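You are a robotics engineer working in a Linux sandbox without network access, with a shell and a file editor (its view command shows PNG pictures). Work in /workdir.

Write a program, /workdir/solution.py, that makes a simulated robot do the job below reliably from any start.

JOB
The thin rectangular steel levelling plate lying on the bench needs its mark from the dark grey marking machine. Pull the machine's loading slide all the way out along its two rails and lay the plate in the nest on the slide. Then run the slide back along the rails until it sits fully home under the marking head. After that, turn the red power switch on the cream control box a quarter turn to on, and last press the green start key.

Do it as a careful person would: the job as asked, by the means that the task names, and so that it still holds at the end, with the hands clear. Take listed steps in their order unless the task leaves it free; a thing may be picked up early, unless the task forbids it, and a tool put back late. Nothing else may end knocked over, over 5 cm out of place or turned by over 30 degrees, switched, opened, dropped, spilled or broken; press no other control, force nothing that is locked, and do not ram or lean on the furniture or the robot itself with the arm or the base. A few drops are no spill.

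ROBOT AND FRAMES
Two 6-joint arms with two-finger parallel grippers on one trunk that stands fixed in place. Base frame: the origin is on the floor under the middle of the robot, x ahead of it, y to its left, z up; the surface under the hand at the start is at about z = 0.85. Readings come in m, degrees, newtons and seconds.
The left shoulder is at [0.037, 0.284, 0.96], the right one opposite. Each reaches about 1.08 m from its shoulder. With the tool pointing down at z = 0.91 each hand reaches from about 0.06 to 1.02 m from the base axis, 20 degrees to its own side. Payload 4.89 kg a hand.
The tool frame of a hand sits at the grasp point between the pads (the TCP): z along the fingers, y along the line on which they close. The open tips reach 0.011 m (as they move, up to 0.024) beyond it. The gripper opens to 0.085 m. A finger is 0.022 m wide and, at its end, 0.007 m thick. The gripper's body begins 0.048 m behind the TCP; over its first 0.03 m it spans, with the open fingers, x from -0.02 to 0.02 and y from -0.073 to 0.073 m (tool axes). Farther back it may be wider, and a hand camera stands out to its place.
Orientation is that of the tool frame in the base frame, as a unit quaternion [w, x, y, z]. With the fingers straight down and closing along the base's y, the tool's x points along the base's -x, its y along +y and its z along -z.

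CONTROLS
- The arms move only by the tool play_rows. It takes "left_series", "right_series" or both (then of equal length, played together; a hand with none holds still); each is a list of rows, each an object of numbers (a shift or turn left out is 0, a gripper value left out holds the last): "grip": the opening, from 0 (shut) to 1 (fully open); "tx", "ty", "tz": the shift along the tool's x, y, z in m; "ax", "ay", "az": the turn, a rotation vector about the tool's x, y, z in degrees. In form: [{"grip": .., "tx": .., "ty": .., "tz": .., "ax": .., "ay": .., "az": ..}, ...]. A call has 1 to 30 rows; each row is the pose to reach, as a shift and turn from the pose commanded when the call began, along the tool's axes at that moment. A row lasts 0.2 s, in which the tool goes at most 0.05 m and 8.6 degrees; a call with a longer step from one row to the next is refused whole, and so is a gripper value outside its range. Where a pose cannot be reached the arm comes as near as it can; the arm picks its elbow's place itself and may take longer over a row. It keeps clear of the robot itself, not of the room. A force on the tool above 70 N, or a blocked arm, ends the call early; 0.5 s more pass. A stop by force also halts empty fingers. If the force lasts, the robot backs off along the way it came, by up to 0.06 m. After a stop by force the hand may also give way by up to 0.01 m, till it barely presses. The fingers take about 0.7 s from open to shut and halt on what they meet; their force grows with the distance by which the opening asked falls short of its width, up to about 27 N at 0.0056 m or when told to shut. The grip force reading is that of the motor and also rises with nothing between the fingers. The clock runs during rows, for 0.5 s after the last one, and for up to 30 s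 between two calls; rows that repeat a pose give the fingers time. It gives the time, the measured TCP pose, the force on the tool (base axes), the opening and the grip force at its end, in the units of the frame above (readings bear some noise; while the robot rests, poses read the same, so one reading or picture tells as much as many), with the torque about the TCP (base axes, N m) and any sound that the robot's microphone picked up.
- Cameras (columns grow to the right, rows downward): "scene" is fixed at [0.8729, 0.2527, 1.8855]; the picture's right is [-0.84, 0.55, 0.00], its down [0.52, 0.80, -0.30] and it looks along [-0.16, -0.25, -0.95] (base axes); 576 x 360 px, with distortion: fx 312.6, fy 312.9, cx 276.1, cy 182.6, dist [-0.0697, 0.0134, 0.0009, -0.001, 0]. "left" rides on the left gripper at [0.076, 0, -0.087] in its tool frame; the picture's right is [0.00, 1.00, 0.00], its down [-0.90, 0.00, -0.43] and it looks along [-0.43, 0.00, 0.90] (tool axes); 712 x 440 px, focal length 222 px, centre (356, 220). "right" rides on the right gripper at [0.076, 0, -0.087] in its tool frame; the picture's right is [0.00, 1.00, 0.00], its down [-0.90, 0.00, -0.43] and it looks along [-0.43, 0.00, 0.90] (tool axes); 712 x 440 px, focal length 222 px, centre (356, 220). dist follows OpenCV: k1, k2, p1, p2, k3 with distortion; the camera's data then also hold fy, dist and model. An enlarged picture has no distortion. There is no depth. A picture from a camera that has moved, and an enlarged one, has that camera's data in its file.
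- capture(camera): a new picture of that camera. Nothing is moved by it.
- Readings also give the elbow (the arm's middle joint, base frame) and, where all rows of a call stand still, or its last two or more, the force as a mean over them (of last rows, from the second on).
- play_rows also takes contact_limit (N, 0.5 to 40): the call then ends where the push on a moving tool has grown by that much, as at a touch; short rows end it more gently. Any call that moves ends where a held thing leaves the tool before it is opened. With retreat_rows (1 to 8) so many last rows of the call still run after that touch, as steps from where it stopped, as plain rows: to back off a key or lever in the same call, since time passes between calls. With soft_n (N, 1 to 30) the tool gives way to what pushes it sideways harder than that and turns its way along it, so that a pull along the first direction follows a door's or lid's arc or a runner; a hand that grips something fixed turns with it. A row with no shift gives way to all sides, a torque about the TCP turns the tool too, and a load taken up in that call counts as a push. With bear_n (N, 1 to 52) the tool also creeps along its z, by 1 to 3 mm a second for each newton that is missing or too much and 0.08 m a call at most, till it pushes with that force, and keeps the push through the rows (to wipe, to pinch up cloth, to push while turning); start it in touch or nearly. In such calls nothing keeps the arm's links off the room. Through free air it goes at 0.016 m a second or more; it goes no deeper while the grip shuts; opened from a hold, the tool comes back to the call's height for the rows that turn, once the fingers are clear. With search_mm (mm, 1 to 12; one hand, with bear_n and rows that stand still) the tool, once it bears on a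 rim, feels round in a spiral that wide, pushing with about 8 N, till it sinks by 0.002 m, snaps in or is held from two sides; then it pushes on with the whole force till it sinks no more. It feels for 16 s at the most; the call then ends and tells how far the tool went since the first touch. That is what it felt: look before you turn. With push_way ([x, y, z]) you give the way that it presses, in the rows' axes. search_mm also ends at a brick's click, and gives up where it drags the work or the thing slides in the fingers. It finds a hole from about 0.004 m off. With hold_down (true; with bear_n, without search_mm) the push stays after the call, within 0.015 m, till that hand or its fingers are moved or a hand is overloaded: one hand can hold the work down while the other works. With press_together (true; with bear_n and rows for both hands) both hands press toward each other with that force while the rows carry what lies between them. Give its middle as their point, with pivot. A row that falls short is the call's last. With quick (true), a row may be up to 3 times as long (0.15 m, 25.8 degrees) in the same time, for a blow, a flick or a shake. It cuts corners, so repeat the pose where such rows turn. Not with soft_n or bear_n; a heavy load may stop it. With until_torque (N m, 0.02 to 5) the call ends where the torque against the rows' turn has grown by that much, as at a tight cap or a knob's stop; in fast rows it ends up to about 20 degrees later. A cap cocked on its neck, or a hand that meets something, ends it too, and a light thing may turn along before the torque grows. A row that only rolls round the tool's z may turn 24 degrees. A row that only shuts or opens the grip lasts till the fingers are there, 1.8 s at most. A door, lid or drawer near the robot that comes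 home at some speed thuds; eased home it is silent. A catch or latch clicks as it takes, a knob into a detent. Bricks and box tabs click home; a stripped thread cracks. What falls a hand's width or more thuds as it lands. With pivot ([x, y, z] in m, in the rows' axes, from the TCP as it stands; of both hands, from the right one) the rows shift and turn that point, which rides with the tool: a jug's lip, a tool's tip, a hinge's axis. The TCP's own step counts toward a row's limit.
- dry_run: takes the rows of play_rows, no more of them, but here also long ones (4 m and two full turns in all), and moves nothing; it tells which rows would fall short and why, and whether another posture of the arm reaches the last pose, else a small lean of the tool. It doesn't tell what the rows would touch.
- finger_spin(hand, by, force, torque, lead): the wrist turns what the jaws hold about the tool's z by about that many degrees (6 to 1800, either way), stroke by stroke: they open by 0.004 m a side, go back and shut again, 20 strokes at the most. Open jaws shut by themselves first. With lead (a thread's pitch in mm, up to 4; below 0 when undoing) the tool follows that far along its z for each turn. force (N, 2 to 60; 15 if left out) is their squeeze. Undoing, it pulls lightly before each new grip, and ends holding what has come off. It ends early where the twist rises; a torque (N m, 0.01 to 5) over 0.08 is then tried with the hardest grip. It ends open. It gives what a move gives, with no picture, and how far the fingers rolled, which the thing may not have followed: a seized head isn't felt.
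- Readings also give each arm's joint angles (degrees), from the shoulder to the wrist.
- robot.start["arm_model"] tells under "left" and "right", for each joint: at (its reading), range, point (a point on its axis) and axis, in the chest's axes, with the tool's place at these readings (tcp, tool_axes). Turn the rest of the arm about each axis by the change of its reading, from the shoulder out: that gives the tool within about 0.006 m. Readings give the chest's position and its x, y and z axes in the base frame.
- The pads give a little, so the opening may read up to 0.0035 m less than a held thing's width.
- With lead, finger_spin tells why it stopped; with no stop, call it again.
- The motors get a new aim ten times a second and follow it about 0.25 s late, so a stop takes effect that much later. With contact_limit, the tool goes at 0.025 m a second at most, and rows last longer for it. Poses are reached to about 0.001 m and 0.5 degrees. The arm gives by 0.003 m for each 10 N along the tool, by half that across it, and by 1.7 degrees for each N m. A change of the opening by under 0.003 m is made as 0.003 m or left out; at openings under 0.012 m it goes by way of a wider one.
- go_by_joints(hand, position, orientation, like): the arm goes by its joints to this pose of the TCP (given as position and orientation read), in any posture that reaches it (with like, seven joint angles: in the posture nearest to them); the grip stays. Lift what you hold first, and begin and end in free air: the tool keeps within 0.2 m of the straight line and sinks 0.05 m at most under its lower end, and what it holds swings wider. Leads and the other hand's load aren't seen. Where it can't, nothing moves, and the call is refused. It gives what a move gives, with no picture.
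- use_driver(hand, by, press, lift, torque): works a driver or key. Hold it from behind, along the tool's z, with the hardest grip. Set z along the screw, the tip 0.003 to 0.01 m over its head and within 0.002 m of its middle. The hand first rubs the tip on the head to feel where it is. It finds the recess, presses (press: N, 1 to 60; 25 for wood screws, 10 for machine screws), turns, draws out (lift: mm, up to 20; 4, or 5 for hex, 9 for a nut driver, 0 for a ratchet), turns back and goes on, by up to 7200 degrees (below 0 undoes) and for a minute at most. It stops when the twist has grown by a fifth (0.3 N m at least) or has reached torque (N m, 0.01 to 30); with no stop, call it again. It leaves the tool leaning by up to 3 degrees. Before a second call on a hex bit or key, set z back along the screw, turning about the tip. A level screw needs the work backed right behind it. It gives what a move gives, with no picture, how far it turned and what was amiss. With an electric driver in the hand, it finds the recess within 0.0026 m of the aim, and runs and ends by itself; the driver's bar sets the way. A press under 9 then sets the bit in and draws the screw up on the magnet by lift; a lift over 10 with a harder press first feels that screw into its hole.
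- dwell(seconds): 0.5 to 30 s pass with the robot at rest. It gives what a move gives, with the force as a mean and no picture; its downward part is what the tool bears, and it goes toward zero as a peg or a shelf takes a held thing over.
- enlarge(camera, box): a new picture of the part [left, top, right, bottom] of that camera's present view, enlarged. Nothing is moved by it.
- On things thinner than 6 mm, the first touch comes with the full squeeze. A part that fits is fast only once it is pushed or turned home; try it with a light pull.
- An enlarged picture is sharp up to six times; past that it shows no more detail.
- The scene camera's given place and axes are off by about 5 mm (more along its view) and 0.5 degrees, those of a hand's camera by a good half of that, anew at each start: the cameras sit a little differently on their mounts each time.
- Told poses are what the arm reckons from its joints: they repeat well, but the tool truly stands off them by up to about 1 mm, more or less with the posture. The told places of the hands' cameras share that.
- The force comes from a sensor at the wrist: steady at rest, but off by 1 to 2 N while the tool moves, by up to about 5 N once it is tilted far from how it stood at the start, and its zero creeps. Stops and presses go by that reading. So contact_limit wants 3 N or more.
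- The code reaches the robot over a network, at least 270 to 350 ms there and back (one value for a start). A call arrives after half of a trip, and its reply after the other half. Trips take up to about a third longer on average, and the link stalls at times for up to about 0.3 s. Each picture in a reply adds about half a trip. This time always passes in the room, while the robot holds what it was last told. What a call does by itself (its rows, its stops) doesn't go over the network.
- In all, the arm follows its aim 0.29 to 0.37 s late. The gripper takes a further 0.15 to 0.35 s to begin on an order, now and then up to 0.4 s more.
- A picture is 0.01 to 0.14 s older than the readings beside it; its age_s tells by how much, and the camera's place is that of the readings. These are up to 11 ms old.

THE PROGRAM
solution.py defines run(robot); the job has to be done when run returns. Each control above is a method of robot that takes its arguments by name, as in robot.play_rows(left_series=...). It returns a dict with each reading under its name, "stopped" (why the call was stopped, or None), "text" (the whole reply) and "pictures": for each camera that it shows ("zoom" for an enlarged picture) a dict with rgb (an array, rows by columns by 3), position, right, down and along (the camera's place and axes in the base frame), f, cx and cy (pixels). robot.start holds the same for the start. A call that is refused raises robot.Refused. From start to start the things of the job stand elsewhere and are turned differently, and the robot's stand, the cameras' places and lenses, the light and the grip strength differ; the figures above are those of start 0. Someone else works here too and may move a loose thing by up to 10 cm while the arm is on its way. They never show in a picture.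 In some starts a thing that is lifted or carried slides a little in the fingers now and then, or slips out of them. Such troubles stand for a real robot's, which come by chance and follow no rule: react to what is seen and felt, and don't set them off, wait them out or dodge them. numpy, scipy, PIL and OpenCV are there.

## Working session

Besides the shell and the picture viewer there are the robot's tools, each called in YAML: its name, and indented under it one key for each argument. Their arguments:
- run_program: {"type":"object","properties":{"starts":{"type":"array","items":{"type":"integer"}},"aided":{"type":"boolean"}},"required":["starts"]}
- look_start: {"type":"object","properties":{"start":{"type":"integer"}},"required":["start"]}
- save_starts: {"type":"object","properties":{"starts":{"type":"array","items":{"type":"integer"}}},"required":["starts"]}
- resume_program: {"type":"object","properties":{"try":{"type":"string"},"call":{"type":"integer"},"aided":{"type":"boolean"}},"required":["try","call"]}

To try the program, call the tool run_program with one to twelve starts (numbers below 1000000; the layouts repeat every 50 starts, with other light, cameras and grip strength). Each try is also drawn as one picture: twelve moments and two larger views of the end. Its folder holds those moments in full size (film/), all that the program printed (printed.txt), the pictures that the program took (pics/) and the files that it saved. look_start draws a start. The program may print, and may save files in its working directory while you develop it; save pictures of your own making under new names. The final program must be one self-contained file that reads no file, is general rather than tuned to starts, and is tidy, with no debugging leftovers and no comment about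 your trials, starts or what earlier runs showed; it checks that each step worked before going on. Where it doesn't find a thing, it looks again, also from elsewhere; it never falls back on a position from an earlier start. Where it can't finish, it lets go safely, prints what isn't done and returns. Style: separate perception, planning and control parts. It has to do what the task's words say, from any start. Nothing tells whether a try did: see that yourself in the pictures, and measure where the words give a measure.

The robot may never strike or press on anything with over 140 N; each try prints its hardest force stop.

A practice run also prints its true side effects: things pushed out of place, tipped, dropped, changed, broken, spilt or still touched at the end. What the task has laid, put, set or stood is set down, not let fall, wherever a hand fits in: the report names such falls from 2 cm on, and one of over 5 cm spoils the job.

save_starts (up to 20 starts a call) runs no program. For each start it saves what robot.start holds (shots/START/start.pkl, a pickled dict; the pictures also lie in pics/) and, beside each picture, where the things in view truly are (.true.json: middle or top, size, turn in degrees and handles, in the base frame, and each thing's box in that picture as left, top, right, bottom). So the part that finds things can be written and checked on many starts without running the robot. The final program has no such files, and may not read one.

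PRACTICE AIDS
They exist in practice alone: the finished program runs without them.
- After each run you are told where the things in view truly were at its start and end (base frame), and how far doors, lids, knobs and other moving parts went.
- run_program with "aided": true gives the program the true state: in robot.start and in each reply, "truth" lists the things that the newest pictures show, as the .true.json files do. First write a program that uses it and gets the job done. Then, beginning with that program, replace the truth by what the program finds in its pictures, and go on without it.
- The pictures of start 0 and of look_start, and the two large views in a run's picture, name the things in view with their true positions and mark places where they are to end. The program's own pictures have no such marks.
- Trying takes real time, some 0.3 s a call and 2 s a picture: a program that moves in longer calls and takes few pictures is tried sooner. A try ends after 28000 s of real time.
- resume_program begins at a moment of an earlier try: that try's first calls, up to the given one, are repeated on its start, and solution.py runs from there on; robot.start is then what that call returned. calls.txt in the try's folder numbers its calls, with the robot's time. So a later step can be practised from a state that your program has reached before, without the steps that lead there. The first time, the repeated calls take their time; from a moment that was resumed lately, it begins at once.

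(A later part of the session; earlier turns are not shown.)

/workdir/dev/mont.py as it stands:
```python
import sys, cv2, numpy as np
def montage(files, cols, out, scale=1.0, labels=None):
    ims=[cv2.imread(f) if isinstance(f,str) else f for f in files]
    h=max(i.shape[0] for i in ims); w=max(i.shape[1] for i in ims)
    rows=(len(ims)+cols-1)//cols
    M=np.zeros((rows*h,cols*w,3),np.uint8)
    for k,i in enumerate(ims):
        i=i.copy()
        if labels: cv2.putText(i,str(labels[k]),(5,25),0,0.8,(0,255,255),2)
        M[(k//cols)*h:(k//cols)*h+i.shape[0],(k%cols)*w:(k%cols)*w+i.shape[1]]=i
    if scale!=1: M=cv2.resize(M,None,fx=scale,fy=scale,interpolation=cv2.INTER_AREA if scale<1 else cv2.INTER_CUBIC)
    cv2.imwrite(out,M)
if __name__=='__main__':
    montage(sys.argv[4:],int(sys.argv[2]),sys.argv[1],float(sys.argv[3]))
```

```bash
cd /workdir; cat src/c_planning.py
```

```text
# ======================================================================================
# Planning
# ======================================================================================

class Arm:
    """The kinematics of an arm with its elbow up. The right arm mirrors the left one."""

    SHOULDER = np.array([0.06, 0.42, 0.96])
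    UPPER_ARM, FOREARM, WRIST_OFFSET, WRIST_LINK, TOOL = 0.425, 0.392, 0.134, 0.100, 0.2423
    LOWEST = np.array([-160, -85, 18, -55, 25, -168])
    HIGHEST = np.array([160, 100, 155, 260, 155, 168])

    def __init__(self, side):
        self.mirror = np.array([1, 1 if side == "left" else -1, 1])

    @staticmethod
    def plane(swing):
        """Directions outward and sideways of the plane in which the arm bends."""
        return np.cos(swing) * X - np.sin(swing) * Y, np.sin(swing) * X + np.cos(swing) * Y

    @np.errstate(invalid="ignore")
    def solve(self, poses):
        """Six joint angles for each tool pose; NaN where it is out of reach."""
        def dot(a, b):
            return np.sum(a * b, axis=1, keepdims=True)

        x, z, tcp = (np.asarray(poses)[:, :3, i] * self.mirror for i in (0, 2, 3))
        ahead, left, up = np.hsplit(tcp - self.TOOL * z - self.SHOULDER, 3)
        radius = np.sqrt(ahead ** 2 + left ** 2 - self.WRIST_OFFSET ** 2)
        swing = -np.arctan2(left, ahead) - np.arctan2(self.WRIST_OFFSET, radius)
        outward, sideways = self.plane(swing)
        pitch = np.arctan2(-dot(z, Z), dot(z, outward))
        link = np.sin(pitch) * outward + np.cos(pitch) * Z
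        radius, up = radius - self.WRIST_LINK * np.sin(pitch), up - self.WRIST_LINK * np.cos(pitch)
        a, b = self.UPPER_ARM, self.FOREARM
        elbow = np.arccos((radius ** 2 + up ** 2 - a * a - b * b) / (2 * a * b))
        shoulder = np.arctan2(radius, up) - np.arctan2(b * np.sin(elbow), a + b * np.cos(elbow))
        roll = np.arctan2(dot(x, np.cross(z, link)), -dot(x, link))
        return np.degrees(np.hstack([swing, shoulder, elbow, shoulder + elbow - pitch + np.pi / 2,
                                     np.arccos(-dot(z, sideways)), roll]))

    def place(self, joints):
        """The tool poses at these joint angles, and the centres of spheres around the links."""
        def bearing(angle):
            return np.sin(angle) * outward + np.cos(angle) * Z

        swing, shoulder, elbow, bend, yaw, roll = np.hsplit(np.radians(joints), 6)
        outward, sideways = self.plane(swing)
        pitch = shoulder + elbow - bend + np.pi / 2
        upper, fore = self.UPPER_ARM * bearing(shoulder), self.FOREARM * bearing(shoulder + elbow)
        link, offset = bearing(pitch), -self.WRIST_OFFSET * sideways
        z = np.sin(yaw) * bearing(pitch + np.pi / 2) - np.cos(yaw) * sideways
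        x = np.sin(roll) * np.cross(z, link) - np.cos(roll) * link
        wrist = self.SHOULDER + upper + fore + offset
        tcp = wrist + self.WRIST_LINK * link + self.TOOL * z

        poses = np.tile(np.eye(4), (len(joints), 1, 1))
        x, z, tcp = x * self.mirror, z * self.mirror, tcp * self.mirror
        poses[:, :3] = np.stack([x, np.cross(z, x), z, tcp], axis=2)
        centres = [self.SHOULDER + share * upper + offset for share in (0.6, 0.8, 1)]
        centres += [self.SHOULDER + upper + share * fore for share in np.linspace(0, 1, 6)]
        centres += [wrist - offset / 2, wrist - 0.02 * link, wrist + 0.04 * link]
        return poses, np.stack(centres, axis=1) * self.mirror

    def within_limits(self, joints):
        return np.all((joints >= self.LOWEST) & (joints <= self.HIGHEST))


LINK_RADIUS = 0.062


def finger_spheres(opening):
    """Spheres (x, y, z, radius) around the fingers, in the tool frame."""
    half, tip = opening / 2, tip_reach(opening)
    sections = ((0.0035, 0.0035, 0.008), (0.005, 0.012, 0.006), (0.009, 0.025, 0.004),
                (0.013, 0.042, 0.002))
    return np.array([(x, side * (half + radius), tip - back, radius)
                     for radius, back, spread in sections
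                     for side, x in product((1, -1), (-spread, 0, spread))])


def body_spheres(opening):
    """Spheres around the gripper's body, the camera and the wrist, in the tool frame."""
    knuckles = [(0, side * y, z, radius) for side in (1, -1) for y, z, radius in
                ((0.3 * opening + 0.028, -0.058, 0.023), (0.045, -0.085, 0.03))]
    shaft = [(0, 0, -back, 0.05) for back in (0.095, 0.13, 0.165, 0.2)]
    return np.array(knuckles + shaft + [(0, 0, -0.255, LINK_RADIUS), (0.084, 0, -0.104, 0.036)])


def plate_spheres(pose):
    """Spheres along the rim of the plate, whose upper face has this pose."""
    radius = PLATE_THICKNESS / 2
    rim = np.concatenate([edge.points for edge in plate_edges(0.007)]) - radius * Z
    corners = [(x * PLATE_LENGTH, y * PLATE_WIDTH, -radius) for x, y in product((-0.5, 0.5), repeat=2)]
    centres = transform(pose, np.vstack([rim, corners]))
    return np.column_stack([centres, np.full(len(centres), radius)])


class Room:
    """What stands in the way, as boxes in the machine frame."""

    def __init__(self, machine, travel, posts):
        self.machine, self.travel, self.posts = machine, travel, posts
        self.boxes = dict(FIXTURES)
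        for name, box in SLIDE_PARTS.items():
            self.boxes[name] = np.add(box, (travel, travel, 0, 0, 0, 0))
        half = POST_RADIUS + 0.005
        for number, (x, y) in enumerate(posts):
            self.boxes[f"post {number}"] = (x - half, x + half, y - half, y + half, 0, POST_HEIGHT)

    @property
    def nest(self):
        return self.machine @ shift(self.travel, 0, NEST_HEIGHT)

    def with_slide_at(self, travel):
        return Room(self.machine, travel, self.posts)

    def gap(self, centres, radii, without=()):
        """The least gap between any of the spheres and any box."""
        boxes = np.array([box for name, box in self.boxes.items() if name not in without])
        local = transform(np.linalg.inv(self.machine), centres)[..., None, :]
        outside = np.maximum(np.maximum(boxes[:, ::2] - local, local - boxes[:, 1::2]), 0)
        return np.min(np.sqrt(np.sum(outside ** 2, axis=-1).min(axis=-1)) - radii)

    def gap_along(self, poses, spheres, without=()):
        """The least gap of spheres that ride along with the poses."""
        centres = np.einsum("nij,sj->nsi", poses[:, :3, :3], spheres[:, :3]) + poses[:, None, :3, 3]
        return self.gap(centres, spheres[:, 3], without)


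DEGREES_PER_METRE = 150  # a path may turn by this much in place of going a metre


def effort(start, end):
    twist = twist_between(start, end)
    return max(np.linalg.norm(twist[:3]), np.linalg.norm(twist[3:]) / DEGREES_PER_METRE)


def straight(start, end, stride):
    """Poses along a straight line, both ends included."""
    shares = np.linspace(0, 1, int(effort(start, end) / stride) + 2)
    twist = twist_between(start, end)
    steps = np.tile(np.eye(4), (len(shares), 1, 1))
    steps[:, :3, :3] = Rotation.from_rotvec(np.outer(shares, twist[3:]), degrees=True).as_matrix()
    steps[:, :3, 3] = np.outer(shares, twist[:3])
    return start @ steps


def sweep(arm, start, end, stride):
    """The poses that the tool passes as the joints go evenly from one set of angles to another."""
    samples = arm.place(np.linspace(start, end, 9))[0]
    longest = max(effort(*pair) for pair in pairwise(samples))
    return arm.place(np.linspace(start, end, int(8.5 * longest / stride) + 2))[0]


def pointing(point, azimuth=0.0, lean=0.0, roll=0.0):
    """The tool at a point with its fingers down and its wrist leaning towards `azimuth`.

    Without roll, the camera is on that side too.
    """
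    return shift(*point) @ turn(Z, azimuth) @ turn(Y, lean) @ turn(X, 180) @ turn(Z, roll)


def by_tip(opening, corner=0.0):
    """From the end of the fingers, or one of its corners (+1 or -1 along x), to the TCP."""
    return shift(-corner * FINGER_HALF_WIDTH, 0, -tip_reach(opening))


def raised(pose, height):
    return shift(z=height) @ pose


# A stroke is a row of tool poses joined by straight lines. It begins in free air; only the
# fingers may come near the things named in `touching`.
Stroke = namedtuple("Stroke", "poses opening touching", defaults=(FULL_OPENING, ()))

WORK_GAP, TRANSIT_GAP = 0.003, 0.02
HANDLE_OPENING, SWITCH_OPENING, DRAG_OPENING = 0.024, 0.024, 0.016
PICK_OPENINGS, RELEASE_OPENING = (0.070, 0.062), 0.056
PICK_HOVER, CARRY_HEIGHT, PLACE_HOVER = 0.05, 0.015, 0.012
ON_SLIDE = ("table", "lip")

# The plate is a little wider than the room between the long fences. Laid towards the handle
# by this much, it comes down on the nest's floor along the rear fence.
SEAT_OFFSET = 0.002


def seat_in(nest):
    """The plate's upper face as it is let go over the nest, level on top of the fences."""
    return nest @ shift(SEAT_OFFSET, 0, FENCE_HEIGHT + PLATE_THICKNESS) @ turn(Z, 90)


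def offset_from_seat(plate, nest):
    """How far the plate lies from its seat: across it, along it, above it, and its turn."""
    across, along, above = transform(np.linalg.inv(nest), place_of(plate)) - place_of(seat_in(np.eye(4)))
    return across, along, above, (heading_of(plate) - heading_of(nest)) % 180 - 90


def is_seated(plate, nest):
    across, along, above, turned = offset_from_seat(plate, nest)
    return -0.0009 < across < 0.002 and abs(along) < 0.003 and above < 0.0015 and abs(turned) < 2


def is_on_bench(plate):
    return place_of(plate)[2] < BENCH_HEIGHT + NEST_HEIGHT / 2


def both_ways(plate):
    return plate, plate @ turn(Z, 180)


class Planner:
    """Finds motions of one arm from the pose it has now. Gives None where there is none."""

    def __init__(self, arm, room, pose):
        self.arm, self.room, self.pose = arm, room, pose
        self.joints = arm.solve([pose])[0]

    def clearance(self, poses, opening, touching=()):
        joints = self.arm.solve(poses)
        if np.isnan(joints).any() or np.any(np.abs(np.diff(joints, axis=0)) > 30):
            return -np.inf
        return min(self.room.gap(self.arm.place(joints)[1], LINK_RADIUS),
                   self.room.gap_along(poses, body_spheres(opening)),
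                   self.room.gap_along(poses, finger_spheres(opening), touching))

    def allows(self, stroke, gap=WORK_GAP):
        if not self.arm.within_limits(self.arm.solve(stroke.poses)):
            return False
        legs = [straight(*pair, 0.008) for pair in pairwise(stroke.poses)]
        path = np.concatenate([stroke.poses[:1], *legs])
        return self.clearance(path, stroke.opening, stroke.touching) > gap

    def joint_travel(self, stroke):
        return np.nan_to_num(np.abs(self.arm.solve(stroke.poses[:1]) - self.joints).max(), nan=999)

    def choose(self, groups, gap=WORK_GAP):
        """From the first group that has a possible stroke, the one that is nearest to hand."""
        strokes = (stroke for group in groups for stroke in sorted(group, key=self.joint_travel))
        return next((stroke for stroke in strokes if self.allows(stroke, gap)), None)

    def route(self, goal, opening, stride):
        """Legs of a way through free air; where need be the arm rises or folds on the way."""
        start, end = self.joints, self.arm.solve([goal])[0]
        gap = min(TRANSIT_GAP, *(self.clearance(pose[None], opening) for pose in (self.pose, goal)))
        rise, fold = np.array([0, -1, 0, -1, 0, 0]), np.array([0, -0.7, 1, 0.3, 0, 0])
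        for up, back in sorted(product((0, 4, 8, 15, 25, 35), (0, 8, 20, 35)), key=sum):
            first, last = (np.clip(joints + up * rise + back * fold, Arm.LOWEST, Arm.HIGHEST)
                           for joints in (start, end))
            for via in ([first], [last], [first, last]) if up + back else ([],):
                legs = list(pairwise([start, *via, end]))
                if all(self.clearance(sweep(self.arm, *leg, 0.012), opening) > gap - 0.001
                       for leg in legs):
                    return [sweep(self.arm, *leg, stride) for leg in legs]
        return None

    def viewpoint(self, frame, azimuths, leans, standoff):
        """A pose with the origin of a frame in front of the open fingers."""
        return self.choose(([Stroke([frame @ pointing((0, 0, 0), azimuth, lean) @ shift(z=-standoff)])
                             for azimuth in azimuths] for lean in leans), TRANSIT_GAP)

    def move_slide(self, travel):
        """Come down on the handle with a finger behind its bar, take it along, and leave."""
        def stroke(lean, roll):
            first, last = (self.room.machine @ shift(x=x) @ pointing(HANDLE, 0, lean, roll)
                           @ shift(z=-0.012) for x in (self.room.travel, travel))
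            above = shift(z=-0.05)
            return Stroke([first @ above, first, last, last @ above], HANDLE_OPENING, tuple(SLIDE_PARTS))

        return self.choose([stroke(lean, 90), stroke(lean, -90)] for lean in (28, 36, 20, 45))

    def place(self, hold, nest):
        """Bring down the plate, which has the pose `hold` in the tool frame, into the nest."""
        poses = [seat @ np.linalg.inv(hold) for seat in both_ways(seat_in(nest))]
        strokes = [Stroke([raised(pose, PLACE_HOVER), pose, raised(pose, PICK_HOVER)],
                          RELEASE_OPENING, ON_SLIDE) for pose in poses]
        return [stroke for stroke in sorted(strokes, key=self.joint_travel) if self.allows(stroke)]

    def grasps(self):
        """The most upright ways to take the plate across its width that let it reach the nest."""
        for lean in (0, 12, 24):
            grasps = [pointing((offset, 0, -PLATE_THICKNESS), 0, tilt)
                      @ by_tip(PLATE_WIDTH, np.sign(tilt))
                      for offset, tilt in product((0, 0.012, -0.012), sorted({lean, -lean}))]
            grasps = [grasp for grasp in grasps if self.place(np.linalg.inv(grasp), self.room.nest)]
            if grasps:
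                return grasps
        return []

    def pick(self, plate, grasps=None, gap=WORK_GAP):
        """Come down over the plate with a finger at each long side."""
        touching = ("bench",) if is_on_bench(plate) else ON_SLIDE
        groups = ([Stroke([raised(face @ grasp, PICK_HOVER), face @ grasp], opening, touching)
                   for face in both_ways(plate)]
                  for grasp, opening in product(grasps or self.grasps(), PICK_OPENINGS))
        return self.choose(groups, gap)

    def carry(self, hold):
        """A way for the held plate to just over the nest, low over the bench where that is free."""
        nest, lifted = self.room.nest, raised(self.pose, CARRY_HEIGHT)
        low = place_of(lifted @ hold)[2] - place_of(nest)[2]
        high = POST_HEIGHT + 0.02 - NEST_HEIGHT
        near_side = np.sign(transform(np.linalg.inv(nest), place_of(lifted))[1]) or 1
        goals = [stroke.poses[0] for stroke in self.place(hold, nest)]

        def station(goal, x, y, z):
            return shift(*transform(nest, (x, y, z)) - place_of(goal @ hold)) @ goal

        ways = []
        if low < 0:
            for side, corner, goal in product((near_side, -near_side), (0, 0.14), goals):
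                gate = (0, side * 0.14)
                level = place_of(goal @ hold)[2] - place_of(nest)[2]
                ways.append([lifted, station(goal, corner, gate[1], low), station(goal, *gate, low),
                             station(goal, *gate, level), goal])
        ways += [[raised(lifted, max(high - low, 0)), station(goal, 0, 0, high), goal] for goal in goals]
        for way in ways:
            path = np.concatenate([straight(*pair, 0.008) for pair in pairwise(way)])
            if (self.allows(Stroke(way, PLATE_WIDTH, ON_SLIDE[1:]))
                    and self.room.gap_along(path, plate_spheres(hold)) > WORK_GAP):
                return way
        return None

    def shove(self, plate, target):
        """Press the finger tips on the plate and slide it to another level pose."""
        touching = ("bench",) if is_on_bench(plate) else ON_SLIDE
        motion = target @ np.linalg.inv(plate)

        def stroke(offset, azimuth, lean):
            first = plate @ pointing((offset, 0, 0), azimuth, lean) @ by_tip(DRAG_OPENING, np.sign(lean))
            last = motion @ first
            return Stroke([raised(first, PICK_HOVER), first, last, raised(last, PICK_HOVER)],
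                          DRAG_OPENING, touching)

        return self.choose([stroke(offset, azimuth, lean) for azimuth in range(0, 360, 30)]
                           for offset, lean in product((0, 0.012, -0.012, 0.04, -0.04), (0, 20, 35, 48)))

    def drag_clear(self, plate, picker):
        """The shortest drag over the bench to a place where the planner `picker` can pick it."""
        grasps = picker.grasps()[:1]
        if not grasps:
            return None
        rim = plate_spheres(np.eye(4))
        rails = ("bench", "left rail", "right rail")
        room_now = self.room.gap_along(plate[None], rim, rails)
        for length, bearing in product(np.arange(0.03, 0.31, 0.03), np.radians(range(0, 360, 20))):
            target = shift(length * np.cos(bearing), length * np.sin(bearing)) @ plate
            x, y, _ = transform(np.linalg.inv(self.room.machine), place_of(target))
            spare = shift(*0.015 * unit(place_of(plate) - place_of(target))) @ target
            if (x < BENCH_FRONT - 0.045 and y < BENCH_END - 0.045
                    and picker.pick(target, grasps, 0.012) and picker.pick(spare, grasps)
                    and self.room.gap_along(straight(plate, target, 0.008), rim, rails)
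                    > min(0.006, room_now - 0.001)):
                stroke = self.shove(plate, target)
                if stroke:
                    return stroke
        return None

    def turn_switch(self, panel, angle):
        """Take the switch's wing with the corners of the fingers and roll about its axis."""
        def stroke(lean):
            grasp = pointing((WING_FOOT + 0.003, 0, 0), 0, lean) @ by_tip(SWITCH_OPENING, -1)
            end = SWITCH_ON + 3
            arc = [panel @ turn(-X, step) @ grasp
                   for step in np.linspace(angle, end, int(abs(end - angle) / 4) + 2)]
            away = shift(*0.04 * panel[:3, 0])
            return Stroke([away @ arc[0], *arc, away @ arc[-1]], SWITCH_OPENING, ("switch",))

        return self.choose([stroke(lean)] for lean in (45, 52, 38))

    def press_key(self, panel, key):
        """Push the key in with a corner of the shut fingers."""
        def stroke(lean, roll):
            touch = turn(X, roll) @ pointing((0, 0, 0), 0, lean) @ by_tip(0, -1)
            return Stroke([panel @ shift(*key + depth * X) @ touch for depth in (0.04, 0.008, -KEY_TRAVEL)],
                          0.0, ("key", "control box"))

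        return self.choose([stroke(lean, roll)] for roll, lean in product((0, 25, -25), (45, 55, 35)))
```

```bash
cd /workdir; cat src/d_control.py
```

```text
# ======================================================================================
# Control
# ======================================================================================

FAST, STEADY, SLOW, CREEP = 0.035, 0.018, 0.006, 0.002  # metres a row
ROW_KEYS = ("tx", "ty", "tz", "ax", "ay", "az")
PUSH_FORCES = (10, 20, 30, 40)


class Hand:
    """One arm with its gripper and its camera."""

    def __init__(self, robot, side):
        self.robot, self.side, self.arm = robot, side, Arm(side)
        self.bias = np.zeros(3)  # between the tool's readings and the camera's
        self.read(robot.start)
        self.camera = View(robot.start["pictures"][side])
        self.mount = np.linalg.inv(self.pose) @ self.camera.told
        self.correction = None
        self.rest = pointing(self.arm.mirror * (0.42, 0.38, 1.22), 180)

    def read(self, reply):
        w, x, y, z = reply[f"{self.side}_orientation"]
        self.pose = make_pose(reply[f"{self.side}_position"] + self.bias,
                              Rotation.from_quat([x, y, z, w]).as_matrix())
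        self.width = reply[f"{self.side}_grip_width"]
        self.stopped = reply["stopped"]
        self.clicked = "click" in "".join(reply["text"].split("heard:")[1:])

    def play(self, rows, **options):
        self.read(self.robot.play_rows(**{f"{self.side}_series": rows}, **options))

    def follow(self, poses, **options):
        """Pass through the poses. Tells whether the last one was played without a stop."""
        for part in np.array_split(poses, (len(poses) + 23) // 24):
            self.play([dict(zip(ROW_KEYS, twist_between(self.pose, pose).tolist())) for pose in part],
                      **options)
            if self.stopped:
                return False
        return True

    def move(self, goal, stride=STEADY, **options):
        return self.follow(straight(self.pose, goal, stride)[1:], **options)

    def reach(self, goal, stride=STEADY):
        """Go straight to a pose in free air."""
        if not self.move(goal, stride) or distance(self.pose, goal) > 0.006:
            raise Failure(f"the {self.side} arm did not reach its aim: {self.stopped}")

    def settle_on(self, goal):
        """Go to a pose near by as exactly as the joints allow."""
        for _ in range(4):
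            self.reach(goal, SLOW)
            error = twist_between(self.pose, goal)
            if abs(error[1]) < 0.0003 and np.linalg.norm(error[:3]) < 0.001:
                return

    def touches(self, goal, force):
        """Creep towards a pose. Tells whether something was met on the way."""
        return not self.move(goal, CREEP, contact_limit=force)

    def set_opening(self, width):
        if abs(width - self.width) > 0.001:
            self.play([{"grip": float(np.clip(width / FULL_OPENING, 0, 1))}])

    def holds(self, width, tolerance):
        return abs(self.width - width) < tolerance

    def look(self, points=None):
        """A picture of the hand's camera, enlarged to the points if there are any."""
        correction = np.eye(4) if self.correction is None else self.correction
        if points is None:
            picture = self.robot.capture(camera=self.side)["pictures"][self.side]
        else:
            box = self.camera.box_around(points, self.pose @ self.mount @ correction)
            picture = self.robot.enlarge(camera=self.side, box=box)["pictures"]["zoom"]
        view = View(picture, correction)
        change = place_of(view.told) - place_of(self.pose @ self.mount)
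        self.bias = self.bias + change
        self.pose = shift(*change) @ self.pose
        return view


def around(pose, half_x, half_y, half_z=0.0):
    """The corners of a box around the origin of a pose."""
    return transform(pose, list(product((-half_x, half_x), (-half_y, half_y), (-half_z, half_z))))


class Job:
    """The steps of the job. One hand works at a time, and the other one rests."""

    def __init__(self, robot):
        self.robot = robot
        self.hands = [Hand(robot, "left"), Hand(robot, "right")]
        self.room = None
        self.scene_machine = None  # the machine frame as the scene camera sees it
        self.slide_out = False

    # ---- moving about

    @property
    def hand(self):
        return self.hands[0]

    def planner(self, hand=None, room=None):
        hand = hand or self.hand
        return Planner(hand.arm, room or self.room, hand.pose)

    def go(self, goal, opening=FULL_OPENING):
        """Take the working hand through free air to a pose, and open it as asked."""
        hand = self.hand
        if opening < hand.width:
            hand.set_opening(opening)
        legs = self.planner().route(goal, hand.width, FAST)
        if legs is None:
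            raise Failure(f"no free way for the {hand.side} arm")
        for leg in legs:
            if not hand.follow(leg[1:]):
                raise Failure(f"the {hand.side} arm was stopped: {hand.stopped}")
        if effort(hand.pose, goal) > 0.008:
            hand.reach(goal)
        hand.set_opening(opening)

    def assign(self, plan):
        """The stroke that `plan` finds for a hand, which becomes the working one; or None."""
        for hand in self.hands:
            stroke = plan(self.planner(hand))
            if stroke:
                if hand is not self.hand:
                    self.go(self.hand.rest)
                    self.hands.reverse()
                if hand.correction is None:
                    self.calibrate()
                return stroke
        return None

    def begin(self, plan, purpose):
        """Assign a stroke and go to its first pose."""
        stroke = self.assign(plan)
        if stroke is None:
            raise Failure(f"neither arm has room to {purpose}")
        self.go(stroke.poses[0], stroke.opening)
        return stroke

    def calibrate(self):
        """Measure the mount of the working hand's camera, with the bare bench behind the fingers."""
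        hand = self.hand
        for y in (0.12, -0.05, 0.28, -0.2):
            spot = self.room.machine @ shift(0.3, y)
            stroke = self.planner().viewpoint(spot, (90, -90, 0, 180), (0, 20), 0.13)
            if stroke:
                self.go(stroke.poses[0])
                hand.correction = calibrate_mount(hand.look(around(hand.pose, 0.03, 0.06, 0.03)),
                                                  hand.mount)
                if hand.correction is not None:
                    return
        hand.correction = np.eye(4)

    # ---- finding things

    def scene_view(self, points=None, wide=None):
        if points is None:
            return View(self.robot.capture(camera="scene")["pictures"]["scene"])
        reply = self.robot.enlarge(camera="scene", box=wide.box_around(points))
        return View(reply["pictures"]["zoom"])

    def nest_from_afar(self):
        """The rough pose of the nest, by the scene camera or else by one of the hands."""
        wide = self.scene_view()
        for guess in nest_candidates(wide):
            nest = locate_nest(self.scene_view(around(guess, 0.09, 0.09), wide), guess, (0.01, 0.01))
            if nest is not None:
                self.scene_machine = nest @ shift(z=-NEST_HEIGHT)
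                return nest, wide
        for hand in self.hands:
            hand.reach(hand.rest @ turn(Y, -35), FAST)
            wide = hand.look()
            for guess in nest_candidates(wide):
                nest = locate_nest(hand.look(around(guess, 0.09, 0.09)), guess, (0.02, 0.02))
                if nest is not None:
                    return nest, wide
            hand.reach(hand.rest, FAST)
        raise Failure("the marking machine is not to be seen")

    def look_at_nest(self, half_size=(0.015, 0.015)):
        """The nest seen from near by, and the view of it."""
        under_head = self.room.travel < SLIDE_TRAVEL / 2
        angles = ((0,), (20, -20)) if under_head else ((90, -90), (0, 45, -45))
        leans, standoff = ((40, 50), 0.18) if under_head else ((0, 15, 30), 0.08)
        for azimuths in angles:
            if stroke := self.assign(lambda planner: planner.viewpoint(self.room.nest, azimuths,
                                                                       leans, standoff)):
                self.go(stroke.poses[0])
                view = self.hand.look(around(self.room.nest, 0.04 + half_size[0], 0.07 + half_size[1]))
                nest = locate_nest(view, self.room.nest, half_size)
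                if nest is not None:
                    return nest, view
            half_size = (0.1, half_size[1])
        raise Failure("the nest is not to be seen")

    def check_slide(self):
        """Look where the slide stands."""
        nest, view = self.look_at_nest()
        travel = transform(np.linalg.inv(self.room.machine), place_of(nest))[0]
        self.room = self.room.with_slide_at(travel)
        return nest, view

    def places_to_look(self, last_seen):
        """Where the plate was, then where the scene camera sees it, then all along the bench."""
        if last_seen is not None:
            yield last_seen
        if self.scene_machine is not None:
            self.go(self.hand.rest)
            plate = locate_plate(self.scene_view(), self.scene_machine @ shift(0.25, -0.15, PLATE_THICKNESS),
                                 (0.2, 0.56), 0.0025)
            if plate is not None:
                yield self.room.machine @ np.linalg.inv(self.scene_machine) @ plate
        for x, y in product((0.3, 0.2), (-0.15, -0.42, 0.1, 0.3)):
            yield self.room.machine @ shift(x, y)

    def note_posts(self, view, spot):
        """Replace what is known of the electrodes near a spot by what a view shows."""
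        middle = transform(np.linalg.inv(self.room.machine), place_of(spot))[:2]
        seen = [post for post in locate_posts(view, self.room.machine)
                if np.linalg.norm(post - middle) < 0.25]
        kept = [post for post in self.room.posts
                if all(np.linalg.norm(post - other) > 0.04 for other in seen)]
        self.room = Room(self.room.machine, self.room.travel, seen + kept)

    def find_plate(self, last_seen):
        """The pose of the plate's upper face, on the bench or on the drawn slide."""
        for spot in self.places_to_look(last_seen):
            spot = shift(*place_of(spot)[:2], BENCH_HEIGHT + PLATE_THICKNESS)
            stroke = self.assign(lambda planner: planner.viewpoint(spot, range(0, 360, 30),
                                                                   (0, 15, 30, 45), 0.18))
            if stroke is None:
                continue
            self.go(stroke.poses[0])
            view = self.hand.look()
            self.note_posts(view, spot)
            plate = locate_plate(view, spot, (0.2, 0.2), 0.0015)
            if plate is not None:
                return levelled(plate, place_of(spot)[2])
            if self.slide_out:
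                plate = locate_plate(view, seat_in(self.room.nest), (0.07, 0.05), 0.0015, tilt=3)
                if plate is not None:
                    return plate
        raise Failure("the plate is not to be seen")

    def read_panel(self):
        """The pose of the panel, the switch's angle, the key's place and whether the power is on."""
        guess = self.room.machine @ PANEL_IN_MACHINE
        middle = guess @ shift(0, 0.07, 0.005)
        for azimuths, standoff in (((0,), 0.09), ((12, -12), 0.11), ((0,), 0.15)):
            stroke = self.assign(lambda planner: planner.viewpoint(middle, azimuths, (45, 55), standoff))
            if stroke is None:
                continue
            self.go(stroke.poses[0])
            view = self.hand.look(around(guess @ shift(0, 0.06, 0.02), 0, 0.115, 0.065))
            panel = locate_panel(view, guess)
            if panel is None:
                continue
            key = locate_key(view, panel)
            angle = switch_angle(self.hand.look(around(panel, WING_TOP, 0.02, 0.02)), panel)
            if key is not None and angle is not None:
                return panel, angle, key, display_is_lit(view, panel)
        raise Failure("the controls are not to be seen")

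    # ---- the slide

    def move_slide(self, travel):
        """Take the slide by its handle to one end of the rails. Tells whether it got there."""
        stroke = self.begin(lambda planner: planner.move_slide(travel), "work the slide")
        hand, (above, first, last, _) = self.hand, stroke.poses
        way = self.room.machine[:3, 0] * np.sign(travel - self.room.travel)
        hand.reach(first @ shift(z=-0.022))
        arrived = False
        if not hand.touches(first, 10):
            hand.set_opening(0)
            if hand.holds(0.012, 0.005):
                last = shift(*place_of(hand.pose) - place_of(first)) @ last
                arrived = self.run_to_stop(last, way, catch=travel == 0)
                moved_by = (place_of(hand.pose) - place_of(last)) @ self.room.machine[:3, 0]
                self.room = self.room.with_slide_at(travel + moved_by)
            hand.set_opening(HANDLE_OPENING)
        hand.reach(hand.pose @ shift(z=-0.05))
        return arrived

    def run_to_stop(self, end, way, catch):
        """Move the held slide to near its stop, then feel for the stop, pushing harder as needed."""
        hand = self.hand
        if distance(hand.pose, end) > 0.012 and not hand.move(shift(*-0.01 * way) @ end, 0.012):
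            return False
        for force in PUSH_FORCES:
            hand.touches(shift(*(0.004 + force * 0.0003) * way) @ end, force)
            short = (place_of(end) - place_of(hand.pose)) @ way
            if hand.clicked if catch else short < 0.001:
                return True
        return short < 0.003

    def pull_slide_out(self):
        for _ in range(3):
            arrived = self.move_slide(SLIDE_TRAVEL)
            self.check_slide()
            if arrived and self.room.travel > SLIDE_TRAVEL - 0.005:
                self.slide_out = True
                return
        raise Failure("the slide does not come all the way out")

    def push_slide_home(self):
        self.slide_out = False
        for _ in range(3):
            arrived = self.move_slide(0)
            self.check_slide()
            if arrived and self.room.travel < 0.003:
                return
        raise Failure("the slide does not go home")

    # ---- the plate

    def slide_plate(self, stroke):
        """Press on the plate and take it along. Gives the motion that it should have made."""
        hand, (above, first, last, _) = self.hand, stroke.poses
        self.go(above, stroke.opening)
        hand.reach(raised(first, 0.01))
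        if hand.touches(raised(first, -0.006), 4):
            down = (hand.pose[:3, :3].T @ -Z).tolist()
            goal = raised(last, place_of(hand.pose)[2] - place_of(first)[2])
            hand.move(goal, 0.008, bear_n=5, push_way=down)
        motion = levelled(hand.pose @ np.linalg.inv(first), 0)
        hand.reach(raised(hand.pose, PICK_HOVER))
        return motion

    def pick_plate(self, plate, stroke):
        """Take hold of the plate. Gives its pose in the tool frame, or None."""
        hand = self.hand
        self.go(stroke.poses[0], stroke.opening)
        view = hand.look(around(plate, 0.075, 0.05))
        seen = locate_plate(view, plate, (0.008, 0.008), 0.001, tilt=0.2 if is_on_bench(plate) else 3)
        if seen is None:
            return None
        seen = min(both_ways(levelled(seen, place_of(plate)[2])), key=lambda face: effort(face, plate))
        grasp = seen @ np.linalg.inv(levelled(plate, place_of(plate)[2])) @ stroke.poses[1]
        if effort(seen, plate) > 0.1 or not self.planner().allows(
                stroke._replace(poses=[hand.pose, raised(grasp, 0.02), grasp]), 0.001):
            return None

        # The open fingers feel for the ground, and then leave room for their swing as they shut.
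        swing = tip_reach(PLATE_WIDTH) - tip_reach(stroke.opening)
        hand.reach(raised(grasp, 0.02))
        hand.reach(raised(grasp, 0.007))
        touched = hand.touches(raised(grasp, -swing - 0.002), 4)
        level = place_of(hand.pose)[2] + swing + 0.0003 - place_of(grasp)[2] if touched else 0
        if level < 0.0025:
            hand.move(raised(grasp, level), CREEP)
            hand.set_opening(0)
            if hand.holds(PLATE_WIDTH, 0.004):
                return np.linalg.inv(grasp) @ seen
            hand.set_opening(stroke.opening)
        hand.reach(raised(hand.pose, PICK_HOVER))
        return None

    def carry_plate(self, hold):
        """Bring the held plate over the nest. Tells whether it is still held."""
        way = self.planner().carry(hold)
        if way is None:
            raise Failure("no free way for the plate")
        for pose in way:
            if effort(self.hand.pose, pose) > 0.002:
                self.hand.move(pose)
            if not self.hand.holds(PLATE_WIDTH, 0.005):
                return False
        return True

    def lay_plate(self, hold):
        """Line the held plate up with the nest in one picture, set it down and let go."""
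        hand, nest = self.hand, self.room.nest
        view = hand.look(around(nest, 0.05, 0.075, 0.01))
        seen = locate_nest(view, nest, (0.003, 0.003), enough=0.35)
        nest = nest if seen is None else levelled(seen, place_of(seen)[2])
        plate = locate_held_plate(view, hand.pose @ hold)
        plate = hand.pose @ hold if plate is None else plate
        seat = min(both_ways(seat_in(nest)), key=lambda face: effort(face, plate))
        goal = seat @ np.linalg.inv(plate) @ hand.pose

        hand.settle_on(raised(goal, 0.004))
        hand.touches(raised(hand.pose, -0.009), 4)
        hand.set_opening(RELEASE_OPENING)
        hand.reach(raised(hand.pose, PICK_HOVER))

    def inspect_nest(self):
        """The plate on the slide, or None if it isn't there; and the nest in the same picture."""
        nest, view = self.check_slide()
        return locate_plate(view, seat_in(nest), (0.03, 0.02), 0.001, tilt=3), nest

    # ---- the steps

    def survey(self):
        for hand in self.hands:
            hand.reach(raised(hand.pose, max(place_of(hand.rest)[2] - place_of(hand.pose)[2], 0)), FAST)
            hand.reach(hand.rest, FAST)
        nest, wide = self.nest_from_afar()
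        seen = nest @ shift(z=-NEST_HEIGHT)
        self.room = Room(levelled(nest, BENCH_HEIGHT), 0.0, locate_posts(wide, seen))
        plate = locate_plate(wide, seen @ shift(0.25, -0.15, PLATE_THICKNESS), (0.2, 0.56), 0.0025)
        nest, _ = self.look_at_nest((0.03, 0.03))
        self.room = Room(levelled(nest, BENCH_HEIGHT), 0.0, self.room.posts)
        self.plate = None if plate is None else self.room.machine @ np.linalg.inv(seen) @ plate

    def load_plate(self):
        plate = self.plate
        for _ in range(14):
            plate = self.find_plate(plate)
            if not is_on_bench(plate):
                seen, nest = self.inspect_nest()
                if seen is not None and is_seated(seen, nest):
                    return
                plate = plate if seen is None else seen
            drawn = self.room if self.slide_out else self.room.with_slide_at(SLIDE_TRAVEL)
            pickers = [self.planner(hand, drawn) for hand in self.hands]
            if not any(picker.pick(plate) for picker in pickers):
                for picker in pickers:
                    if stroke := self.assign(lambda planner: planner.drag_clear(plate, picker)):
                        plate = self.slide_plate(stroke) @ plate
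                        break
                else:
                    if not self.slide_out:
                        raise Failure("the plate lies where the fingers can't get at it")
                    self.push_slide_home()
            elif not self.slide_out:
                self.pull_slide_out()
            else:
                hold = self.pick_plate(plate, self.assign(lambda planner: planner.pick(plate)))
                if hold is None:
                    continue
                if self.carry_plate(hold):
                    self.lay_plate(hold)
                    seen, nest = self.inspect_nest()
                    if seen is not None and is_seated(seen, nest):
                        return
                    plate = nest if seen is None else seen
                else:
                    plate = self.hand.pose
                    self.hand.reach(raised(self.hand.pose, PICK_HOVER))
        raise Failure("the plate does not get into the nest")

    def switch_on(self):
        for turns_left in (3, 2, 1, 0):
            panel, angle, self.key, lit = self.read_panel()
            if lit and angle > SWITCH_ON - 8:
                self.panel = panel
                return
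            if not turns_left:
                raise Failure("the switch does not turn to on")
            stroke = self.begin(lambda planner: planner.turn_switch(panel, angle), "turn the switch")
            hand, arc = self.hand, stroke.poses[1:-1]
            outward = panel[:3, 0]
            hand.reach(shift(*0.02 * outward) @ arc[0])
            if not hand.touches(arc[0], 8):
                hand.set_opening(0)
                if hand.holds(0.014, 0.01):
                    hand.follow(np.array(arc[1:]), until_torque=1.0)
                hand.set_opening(SWITCH_OPENING + 0.004)
            hand.reach(shift(*0.04 * outward) @ hand.pose)

    def press_start(self):
        stroke = self.begin(lambda planner: planner.press_key(self.panel, self.key), "press the key")
        hand, (away, before, pressed) = self.hand, stroke.poses
        inward = -self.panel[:3, 0]
        hand.reach(before)
        for force in PUSH_FORCES:
            hand.touches(shift(*(0.003 + force * 0.0003) * inward) @ pressed, force)
            clicked = hand.clicked
            hand.reach(before)
            if clicked:
                hand.reach(away)
                return
        raise Failure("the start key does not click")

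    def let_go(self):
        """After a failure: set down what the hand holds, open it and draw it back."""
        hand = self.hand
        if hand.holds(PLATE_WIDTH, 0.004):
            hand.touches(raised(hand.pose, -0.1), 4)
        hand.set_opening(hand.width + 0.008)
        hand.touches(hand.pose @ shift(z=-0.04), 15)

    def withdraw(self):
        if self.room is not None:
            self.go(self.hand.rest)


def run(robot):
    job = Job(robot)
    steps = [("find the marking machine", job.survey),
             ("pull the slide out and lay the plate in the nest", job.load_plate),
             ("run the slide home", job.push_slide_home),
             ("turn the power switch on", job.switch_on),
             ("press the start key", job.press_start),
             ("draw the hands back", job.withdraw)]
    for number, (_, step) in enumerate(steps):
        try:
            step()
        except (Failure, robot.Refused) as trouble:
            print(f"Stopped, because {trouble}.")
            print("Not done:", "; ".join(name for name, _ in steps[number:]))
            try:
                job.let_go()
                job.withdraw()
            except (Failure, robot.Refused) as trouble:
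                print(f"The hand stays where it is, because {trouble}.")
            return
    print("The plate is loaded, the power is on and the start key has been pressed.")
```

```bash
cd /workdir; tail -n +150 runs/010_start17/printed.txt; cat dev/footer.py dev/build.sh dev/base.py; ls runs/010_start17
```

```text
>switch_on t=127.8
  >read_panel t=127.8
    >assign t=127.8
    assign -> Stroke(op 0.085 [134.1 260.  134.6][  0.  45. 180.])
    [63] 131.1 l 9r  [134.9 260.8 136. ][ 0.1 45.1  0.2] w0.0851 F[-0.2, 0.8, 1.0] T[0.06, 0.05, -0.05]  
    [64] enlarge left TRUE plate [0.875, -0.07, 0.903] yaw -135.0 tilt 4 slide -0.0
    locate_panel -> [ 69.9 190.3  66.2][-0.1 -0.   0. ] W[ 692.5 -153.7  916.2] h135.0 cpu 0.0
    locate_key -> [ 12.  139.4   5.7] cpu 0.0
    [65] enlarge left TRUE plate [0.875, -0.07, 0.903] yaw -135.0 tilt 4 slide -0.0
    switch_angle -> -44.6122 cpu 0.0
    display_is_lit -> False cpu 0.0
  read_panel -> ([ 69.9 190.3  66.2][-0.1 -0.   0. ] W[ 692.5 -153.7  916.2] h135.0, -44.6122, [ 12.  139.4   5.7], False)
  >assign t=131.1
  assign -> Stroke(op 0.024 [147.8 183.5  72.8][  34.9   30.2 -125.6] [107.8 183.7  72.8][  34.9   30.2 -125.6])
  [66] 134.3 l 1r  [134.8 260.7 136. ][-0.  45.   0.2] w0.0239 F[-0.4, 0.7, 1.1] T[0.07, 0.04, -0.04]  
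  [67] 137.2 l 10r  [150.5 186.  110.4][34.8 30.3 54.3] w0.0239 F[-1.3, 0.4, 1.2] T[0.21, -0.08, 0.13]  
  [68] 138.5 l 2r  [148.6 184.5  73. ][34.8 30.3 54.3] w0.0239 F[-1.3, 0.5, 1.9] T[0.28, -0.06, 0.14]  
  [69] 139.8 l 2r  [126.7 184.2  72.9][35.3 29.9 54.5] w0.0239 F[-1.7, 1.0, 1.0] T[0.14, -0.09, 0.14]  
  [70] 142.8 l 10r {'contact_limit': 8} [108.5 184.5  72.7][34.7 30.  54.5] w0.0239 F[-1.6, 1.4, 1.6] T[0.18, -0.09, 0.16]  
  [71] 144.5 l 1r  [108.5 184.3  72.6][34.6 30.3 54.1] w0.0108 F[-1.0, 1.7, 1.1] T[0.19, -0.06, 0.1]  
  [72] 150.2 l 24r {'until_torque': 1.0} [108.4 197.2  72.6][-35.5  29.1 -56.1] w0.0112 F[-2.8, 6.8, -1.4] T[-0.55, 0.73, 0.03] ['heard: click'] 
  [73] 152.2 l 1r  [108.5 197.1  72.6][-35.4  29.3 -56.1] w0.0279 F[-0.7, 0.8, 1.0] T[-0.03, 0.13, -0.13]  
  [74] 153.7 l 3r  [147.1 198.   72.7][-36.7  28.2 -57.6] w0.0279 F[-0.2, 0.6, 1.1] T[-0.02, 0.14, -0.13]  
  >read_panel t=153.7
    >assign t=153.7
    assign -> Stroke(op 0.085 [134.1 260.  134.6][  0.  45. 180.])
    [75] 155.0 l 2r  [147.9 197.8 110.9][-36.7  28.3 -57.5] w0.0279 F[-1.0, 0.6, 0.1] T[-0.07, 0.0, -0.14]  
    [76] 158.2 l 11r  [134.8 260.9 135. ][ 0. 45.  0.] w0.0279 F[-0.8, 1.0, 0.8] T[-0.01, 0.01, -0.05]  
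    [77] 160.3 l 1r  [134.7 261.  134.7][-0.1 45.  -0. ] w0.0851 F[-0.4, 1.0, 0.7] T[-0.01, 0.05, -0.06]  
    [78] enlarge left TRUE plate [0.875, -0.07, 0.903] yaw -135.0 tilt 4 slide -0.0
    locate_panel -> [ 69.9 190.3  66.1][-0.1 -0.   0. ] W[ 692.5 -153.8  916.1] h135.0 cpu 0.0
    locate_key -> [ 12.  139.5   5.6] cpu 0.0
    [79] enlarge left TRUE plate [0.875, -0.07, 0.903] yaw -135.0 tilt 4 slide -0.0
    switch_angle -> 44.6731 cpu 0.0
    display_is_lit -> True cpu 0.0
  read_panel -> ([ 69.9 190.3  66.1][-0.1 -0.   0. ] W[ 692.5 -153.8  916.1] h135.0, 44.6731, [ 12.  139.5   5.6], True)
>press_start t=160.3
  >assign t=160.3
  assign -> Stroke(op 0.0 [147.2 329.6  81.1][  -0.1   45.  -180. ] [115.2 329.6  81.1][  -0.1   45.  -180. ] [102.2 329.7  81.1][  -0.1   45.  -180. ])
  [80] 163.3 l 1r  [134.6 260.9 134.7][-0.1 45.  -0. ] w0.0 F[-0.6, 1.0, 0.7] T[-0.01, 0.03, -0.06]  
  [81] 164.9 l 3r  [147.6 330.3  82.4][-0.2 45.2 -0.1] w0.0 F[-0.6, 0.7, 1.4] T[0.07, 0.06, -0.01]  
  [82] 166.5 l 2r  [114.7 330.3  80.7][ 0.3 45.   0.5] w0.0 F[-1.6, 0.7, 0.6] T[0.01, -0.09, 0.03]  
  [83] 169.6 l 10r {'contact_limit': 10} [101.1 330.7  81. ][-0.2 44.6 -0.2] w0.0 F[-2.9, 2.8, 1.3] T[0.07, 0.05, -0.01] ['heard: click'] stopped in row 10 (left hand): the force on the tool changed by as much as was asked; the commanded pose now l
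  [84] 170.7 l 1r  [114.  330.8  81. ][-0.1 45.2  0.2] w0.0 F[-0.8, 0.1, 0.6] T[0.1, -0.04, 0.05]  
  [85] 172.1 l 2r  [147.8 329.9  82.1][ 0.  45.2  0.1] w0.0 F[-1.1, 0.5, 0.6] T[0.06, -0.04, 0.02]  
>withdraw t=172.1
  [86] 175.8 l 13r  [318.   20.6 247.7][21.9 22.5 -2.5] w0.0 F[-0.2, 0.7, 0.0] T[-0.11, 0.0, -0.04]  
  [87] 179.4 l 13r  [638.9   5.4 370.1][44.8  0.2 -0.3] w0.0 F[0.6, 0.0, 0.0] T[-0.01, 0.07, 0.0]  
  [88] 181.5 l 1r  [638.7   5.4 370.1][44.8  0.1 -0.3] w0.0847 F[0.6, 0.3, -0.4] T[-0.06, 0.08, 0.0]  
The plate is loaded, the power is on and the start key has been pressed.


# ---------------- dev tracing ----------------
import time as _time, functools as _ft, traceback as _tb
np.set_printoptions(precision=1,suppress=True,linewidth=220)
_S={'job':None,'truth':{},'n':0,'depth':0,'clock':0}
def _rel(P):
    j=_S['job']; M=j.room.machine if j and j.room else np.eye(4)
    Q=np.linalg.inv(M)@P; e=Rotation.from_matrix(Q[:3,:3]).as_euler('ZYX',degrees=True)
    return f"{place_of(Q)*1000}{e}"
def _f(v):
    if isinstance(v,np.ndarray) and v.shape==(4,4): return _rel(v)+f" W{place_of(v)*1000} h{heading_of(v):.1f}"
    if isinstance(v,Stroke): return f"Stroke(op {v.opening} "+' '.join(_rel(p) for p in (v.poses if len(v.poses)<6 else v.poses[:2]))+")"
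    if isinstance(v,View): return 'view'
    if isinstance(v,(tuple,list)): return '('+', '.join(_f(x) for x in v)+')'
    if isinstance(v,np.ndarray): return str(v*1000)
    if isinstance(v,float): return '%.4f'%v
    return str(v)
def _p(*a): print('  '*_S['depth']+' '.join(str(x) for x in a))
def _wrap(fn,name,enter=False):
    @_ft.wraps(fn)
    def w(*a,**k):
        if enter: _p(f">{name} t={_S['clock']}"); _S['depth']+=1
        t=_time.process_time()
        try: r=fn(*a,**k)
        finally:
            if enter: _S['depth']-=1
        if not enter or r is not None: _p(f"{name} -> {_f(r)}"+(f" cpu {_time.process_time()-t:.1f}" if not enter else ''))
        return r
    return w
for _n in ('locate_nest','locate_plate','locate_held_plate','locate_posts','locate_panel','switch_angle','locate_key','display_is_lit','offset_from_seat'):
    globals()[_n]=_wrap(globals()[_n],_n)
_cm=calibrate_mount
def calibrate_mount(v,m):
    r=_cm(v,m); _p('calib',None if r is None else np.round(twist_between(np.eye(4),r)*[1e3,1e3,1e3,1,1,1],2).tolist()); return r
_fo=fit_outline
def fit_outline(view,edges,*a,**k):
    m=_fo(view,edges,*a,**k)
    if len(edges)==12: _S.setdefault('ns',[]).append(round(float(m.support.mean()),2))
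    return m
_ln=locate_nest
def locate_nest(*a,**k):
    _S['ns']=[]; r=_ln(*a,**k); _p('  nest support',_S['ns']); return r
_bp=best_plate
def best_plate(ms):
    ms=list(ms); top=sorted(ms,key=lambda m:-m.support.mean())[:2]
    _p('  support',[np.round(m.support,2).tolist() for m in top]); return _bp(ms)
for _n,_v in list(vars(Job).items()):
    if callable(_v) and _n not in('__init__','planner','go','begin','scene_view','places_to_look','note_posts'): setattr(Job,_n,_wrap(_v,_n,True))
class _Spy:
    def __init__(s,robot): s.r=robot; s.start=robot.start; s.Refused=robot.Refused
    def __getattr__(s,name):
        def call(**k):
            r=getattr(s.r,name)(**k); _S['n']+=1
            T={t['name']:t for t in r.get('truth',[])}
            pl=T.get('one hundred by fifty millimetre levelling plate'); sl=T.get('dot-peen marker loading slide')
            tr=(f" TRUE plate {pl['centre']} yaw {pl['yaw']} tilt {pl.get('tilt')}" if pl else '')+(f" slide {sl['now']}" if sl else '')
            if 'clock' in r:
                _S['clock']=r['clock']; n='right' if 'right_series' in k else 'left'
                q=r[n+'_orientation']; P=make_pose(r[n+'_position'],Rotation.from_quat([q[1],q[2],q[3],q[0]]).as_matrix())
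                o={a:b for a,b in k.items() if 'series' not in a and a!='push_way'}
                heard=[l for l in r['text'].split('\n') if 'heard' in l or 'short' in l]
                _p(f"[{_S['n']}] {r['clock']} {n[0]} {len(k.get(n+'_series',[]))}r {o or ''} {_rel(P@turn(X,180))} w{r[n+'_grip_width']} F{r[n+'_contact_force']} T{r[n+'_ft_torque']}",heard or '',(r['stopped'] or '')[:110])
            else: _p(f"[{_S['n']}] {name} {k.get('camera')}{tr}")
            return r
        return call
_init=Job.__init__
def _ji(s,robot): _S['job']=s; s.room=None; _init(s,robot)
Job.__init__=_ji
_run=run
def run(robot): _run(_Spy(robot))
#!/bin/bash
cd /workdir
python3 - "$1" <<'P'
import glob,sys
s='\n\n\n'.join(open(f).read().strip('\n') for f in sorted(glob.glob('src/[a-d]_*.py')))+'\n'
if sys.argv[1]!='final': s+=open('dev/footer.py').read()
open('solution.py','w').write(s); compile(s,'solution.py','exec'); print(s.count('\n'),'lines')
P
import sys,time,pickle,json,glob,os; sys.path.insert(0,'/workdir/dev')
from truth import *
from mont import montage
exec(''.join(open(f).read() for f in sorted(glob.glob('/workdir/src/[a-d]_*.py'))))
def tframe(i):
    s=truth(i%50)['dot-peen marker loading slide']; a=unit(s['axis']); c=np.array(s['centre'])-a*0.0085; c[2]=0.85
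    return shift(*c)@turn(Z,np.degrees(np.arctan2(a[1],a[0])))
def tplate(i):
    p=truth(i%50)['one hundred by fifty millimetre levelling plate']; return shift(*p['centre'][:2],0.853)@turn(Z,p['yaw'])
np.set_printoptions(precision=2,suppress=True,linewidth=200)
def draw(view,edges,pose,im=None,col=(0,0,255),s=2):
    if im is None: im=cv2.resize(np.ascontiguousarray(view.rgb[...,::-1]).astype(np.uint8),None,fx=s,fy=s,interpolation=cv2.INTER_CUBIC)
    for e in edges:
        for p in view.project(transform(pose,e.points)):
            q=(p+0.5)*s-0.5
            if np.all(np.abs(q)<1e4): cv2.circle(im,tuple(int(v) for v in np.rint(q*16)),14,col,-1,cv2.LINE_AA,4)
    return im
def saved(r): return pickle.load(open(f'/workdir/runs/{r}/saved.pkl','rb'))
def mm(t): return np.r_[t[:3]*1000,t[3:]]
def rpose(r,n):
    q=r[n+'_orientation']; return make_pose(r[n+'_position'],Rotation.from_quat([q[1],q[2],q[3],q[0]]).as_matrix())
def smount(i,n='left'):
    s=start(i); return np.linalg.inv(rpose(s,n))@View(s['pictures'][n]).told
import re
def runpic(run,n,corr=None):
    d=glob.glob(f'/workdir/runs/{run}*')[0]
    calls=[int(l.split()[0]) for l in open(d+'/calls.txt') if l.split()[3] in('capture','enlarge')]
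    f=sorted(x for x in glob.glob(d+'/pics/*.png') if '/000_' not in x)[calls.index(n)]
    p=json.load(open(f[:-4]+'.json')); p['rgb']=cv2.imread(f)[...,::-1]
    if corr is None:
        m=re.findall(r'calib (\[.*\])',open(os.path.dirname(f)+'/../printed.txt').read())
        corr=from_twist(np.array(eval(m[0]))*[1e-3,1e-3,1e-3,1,1,1]) if m and p.get('dist') is None and p['position'][2]<1.5 else np.eye(4)
    return View(p,corr)
calls.txt
film
film.png
pics
printed.txt
solution.py
```

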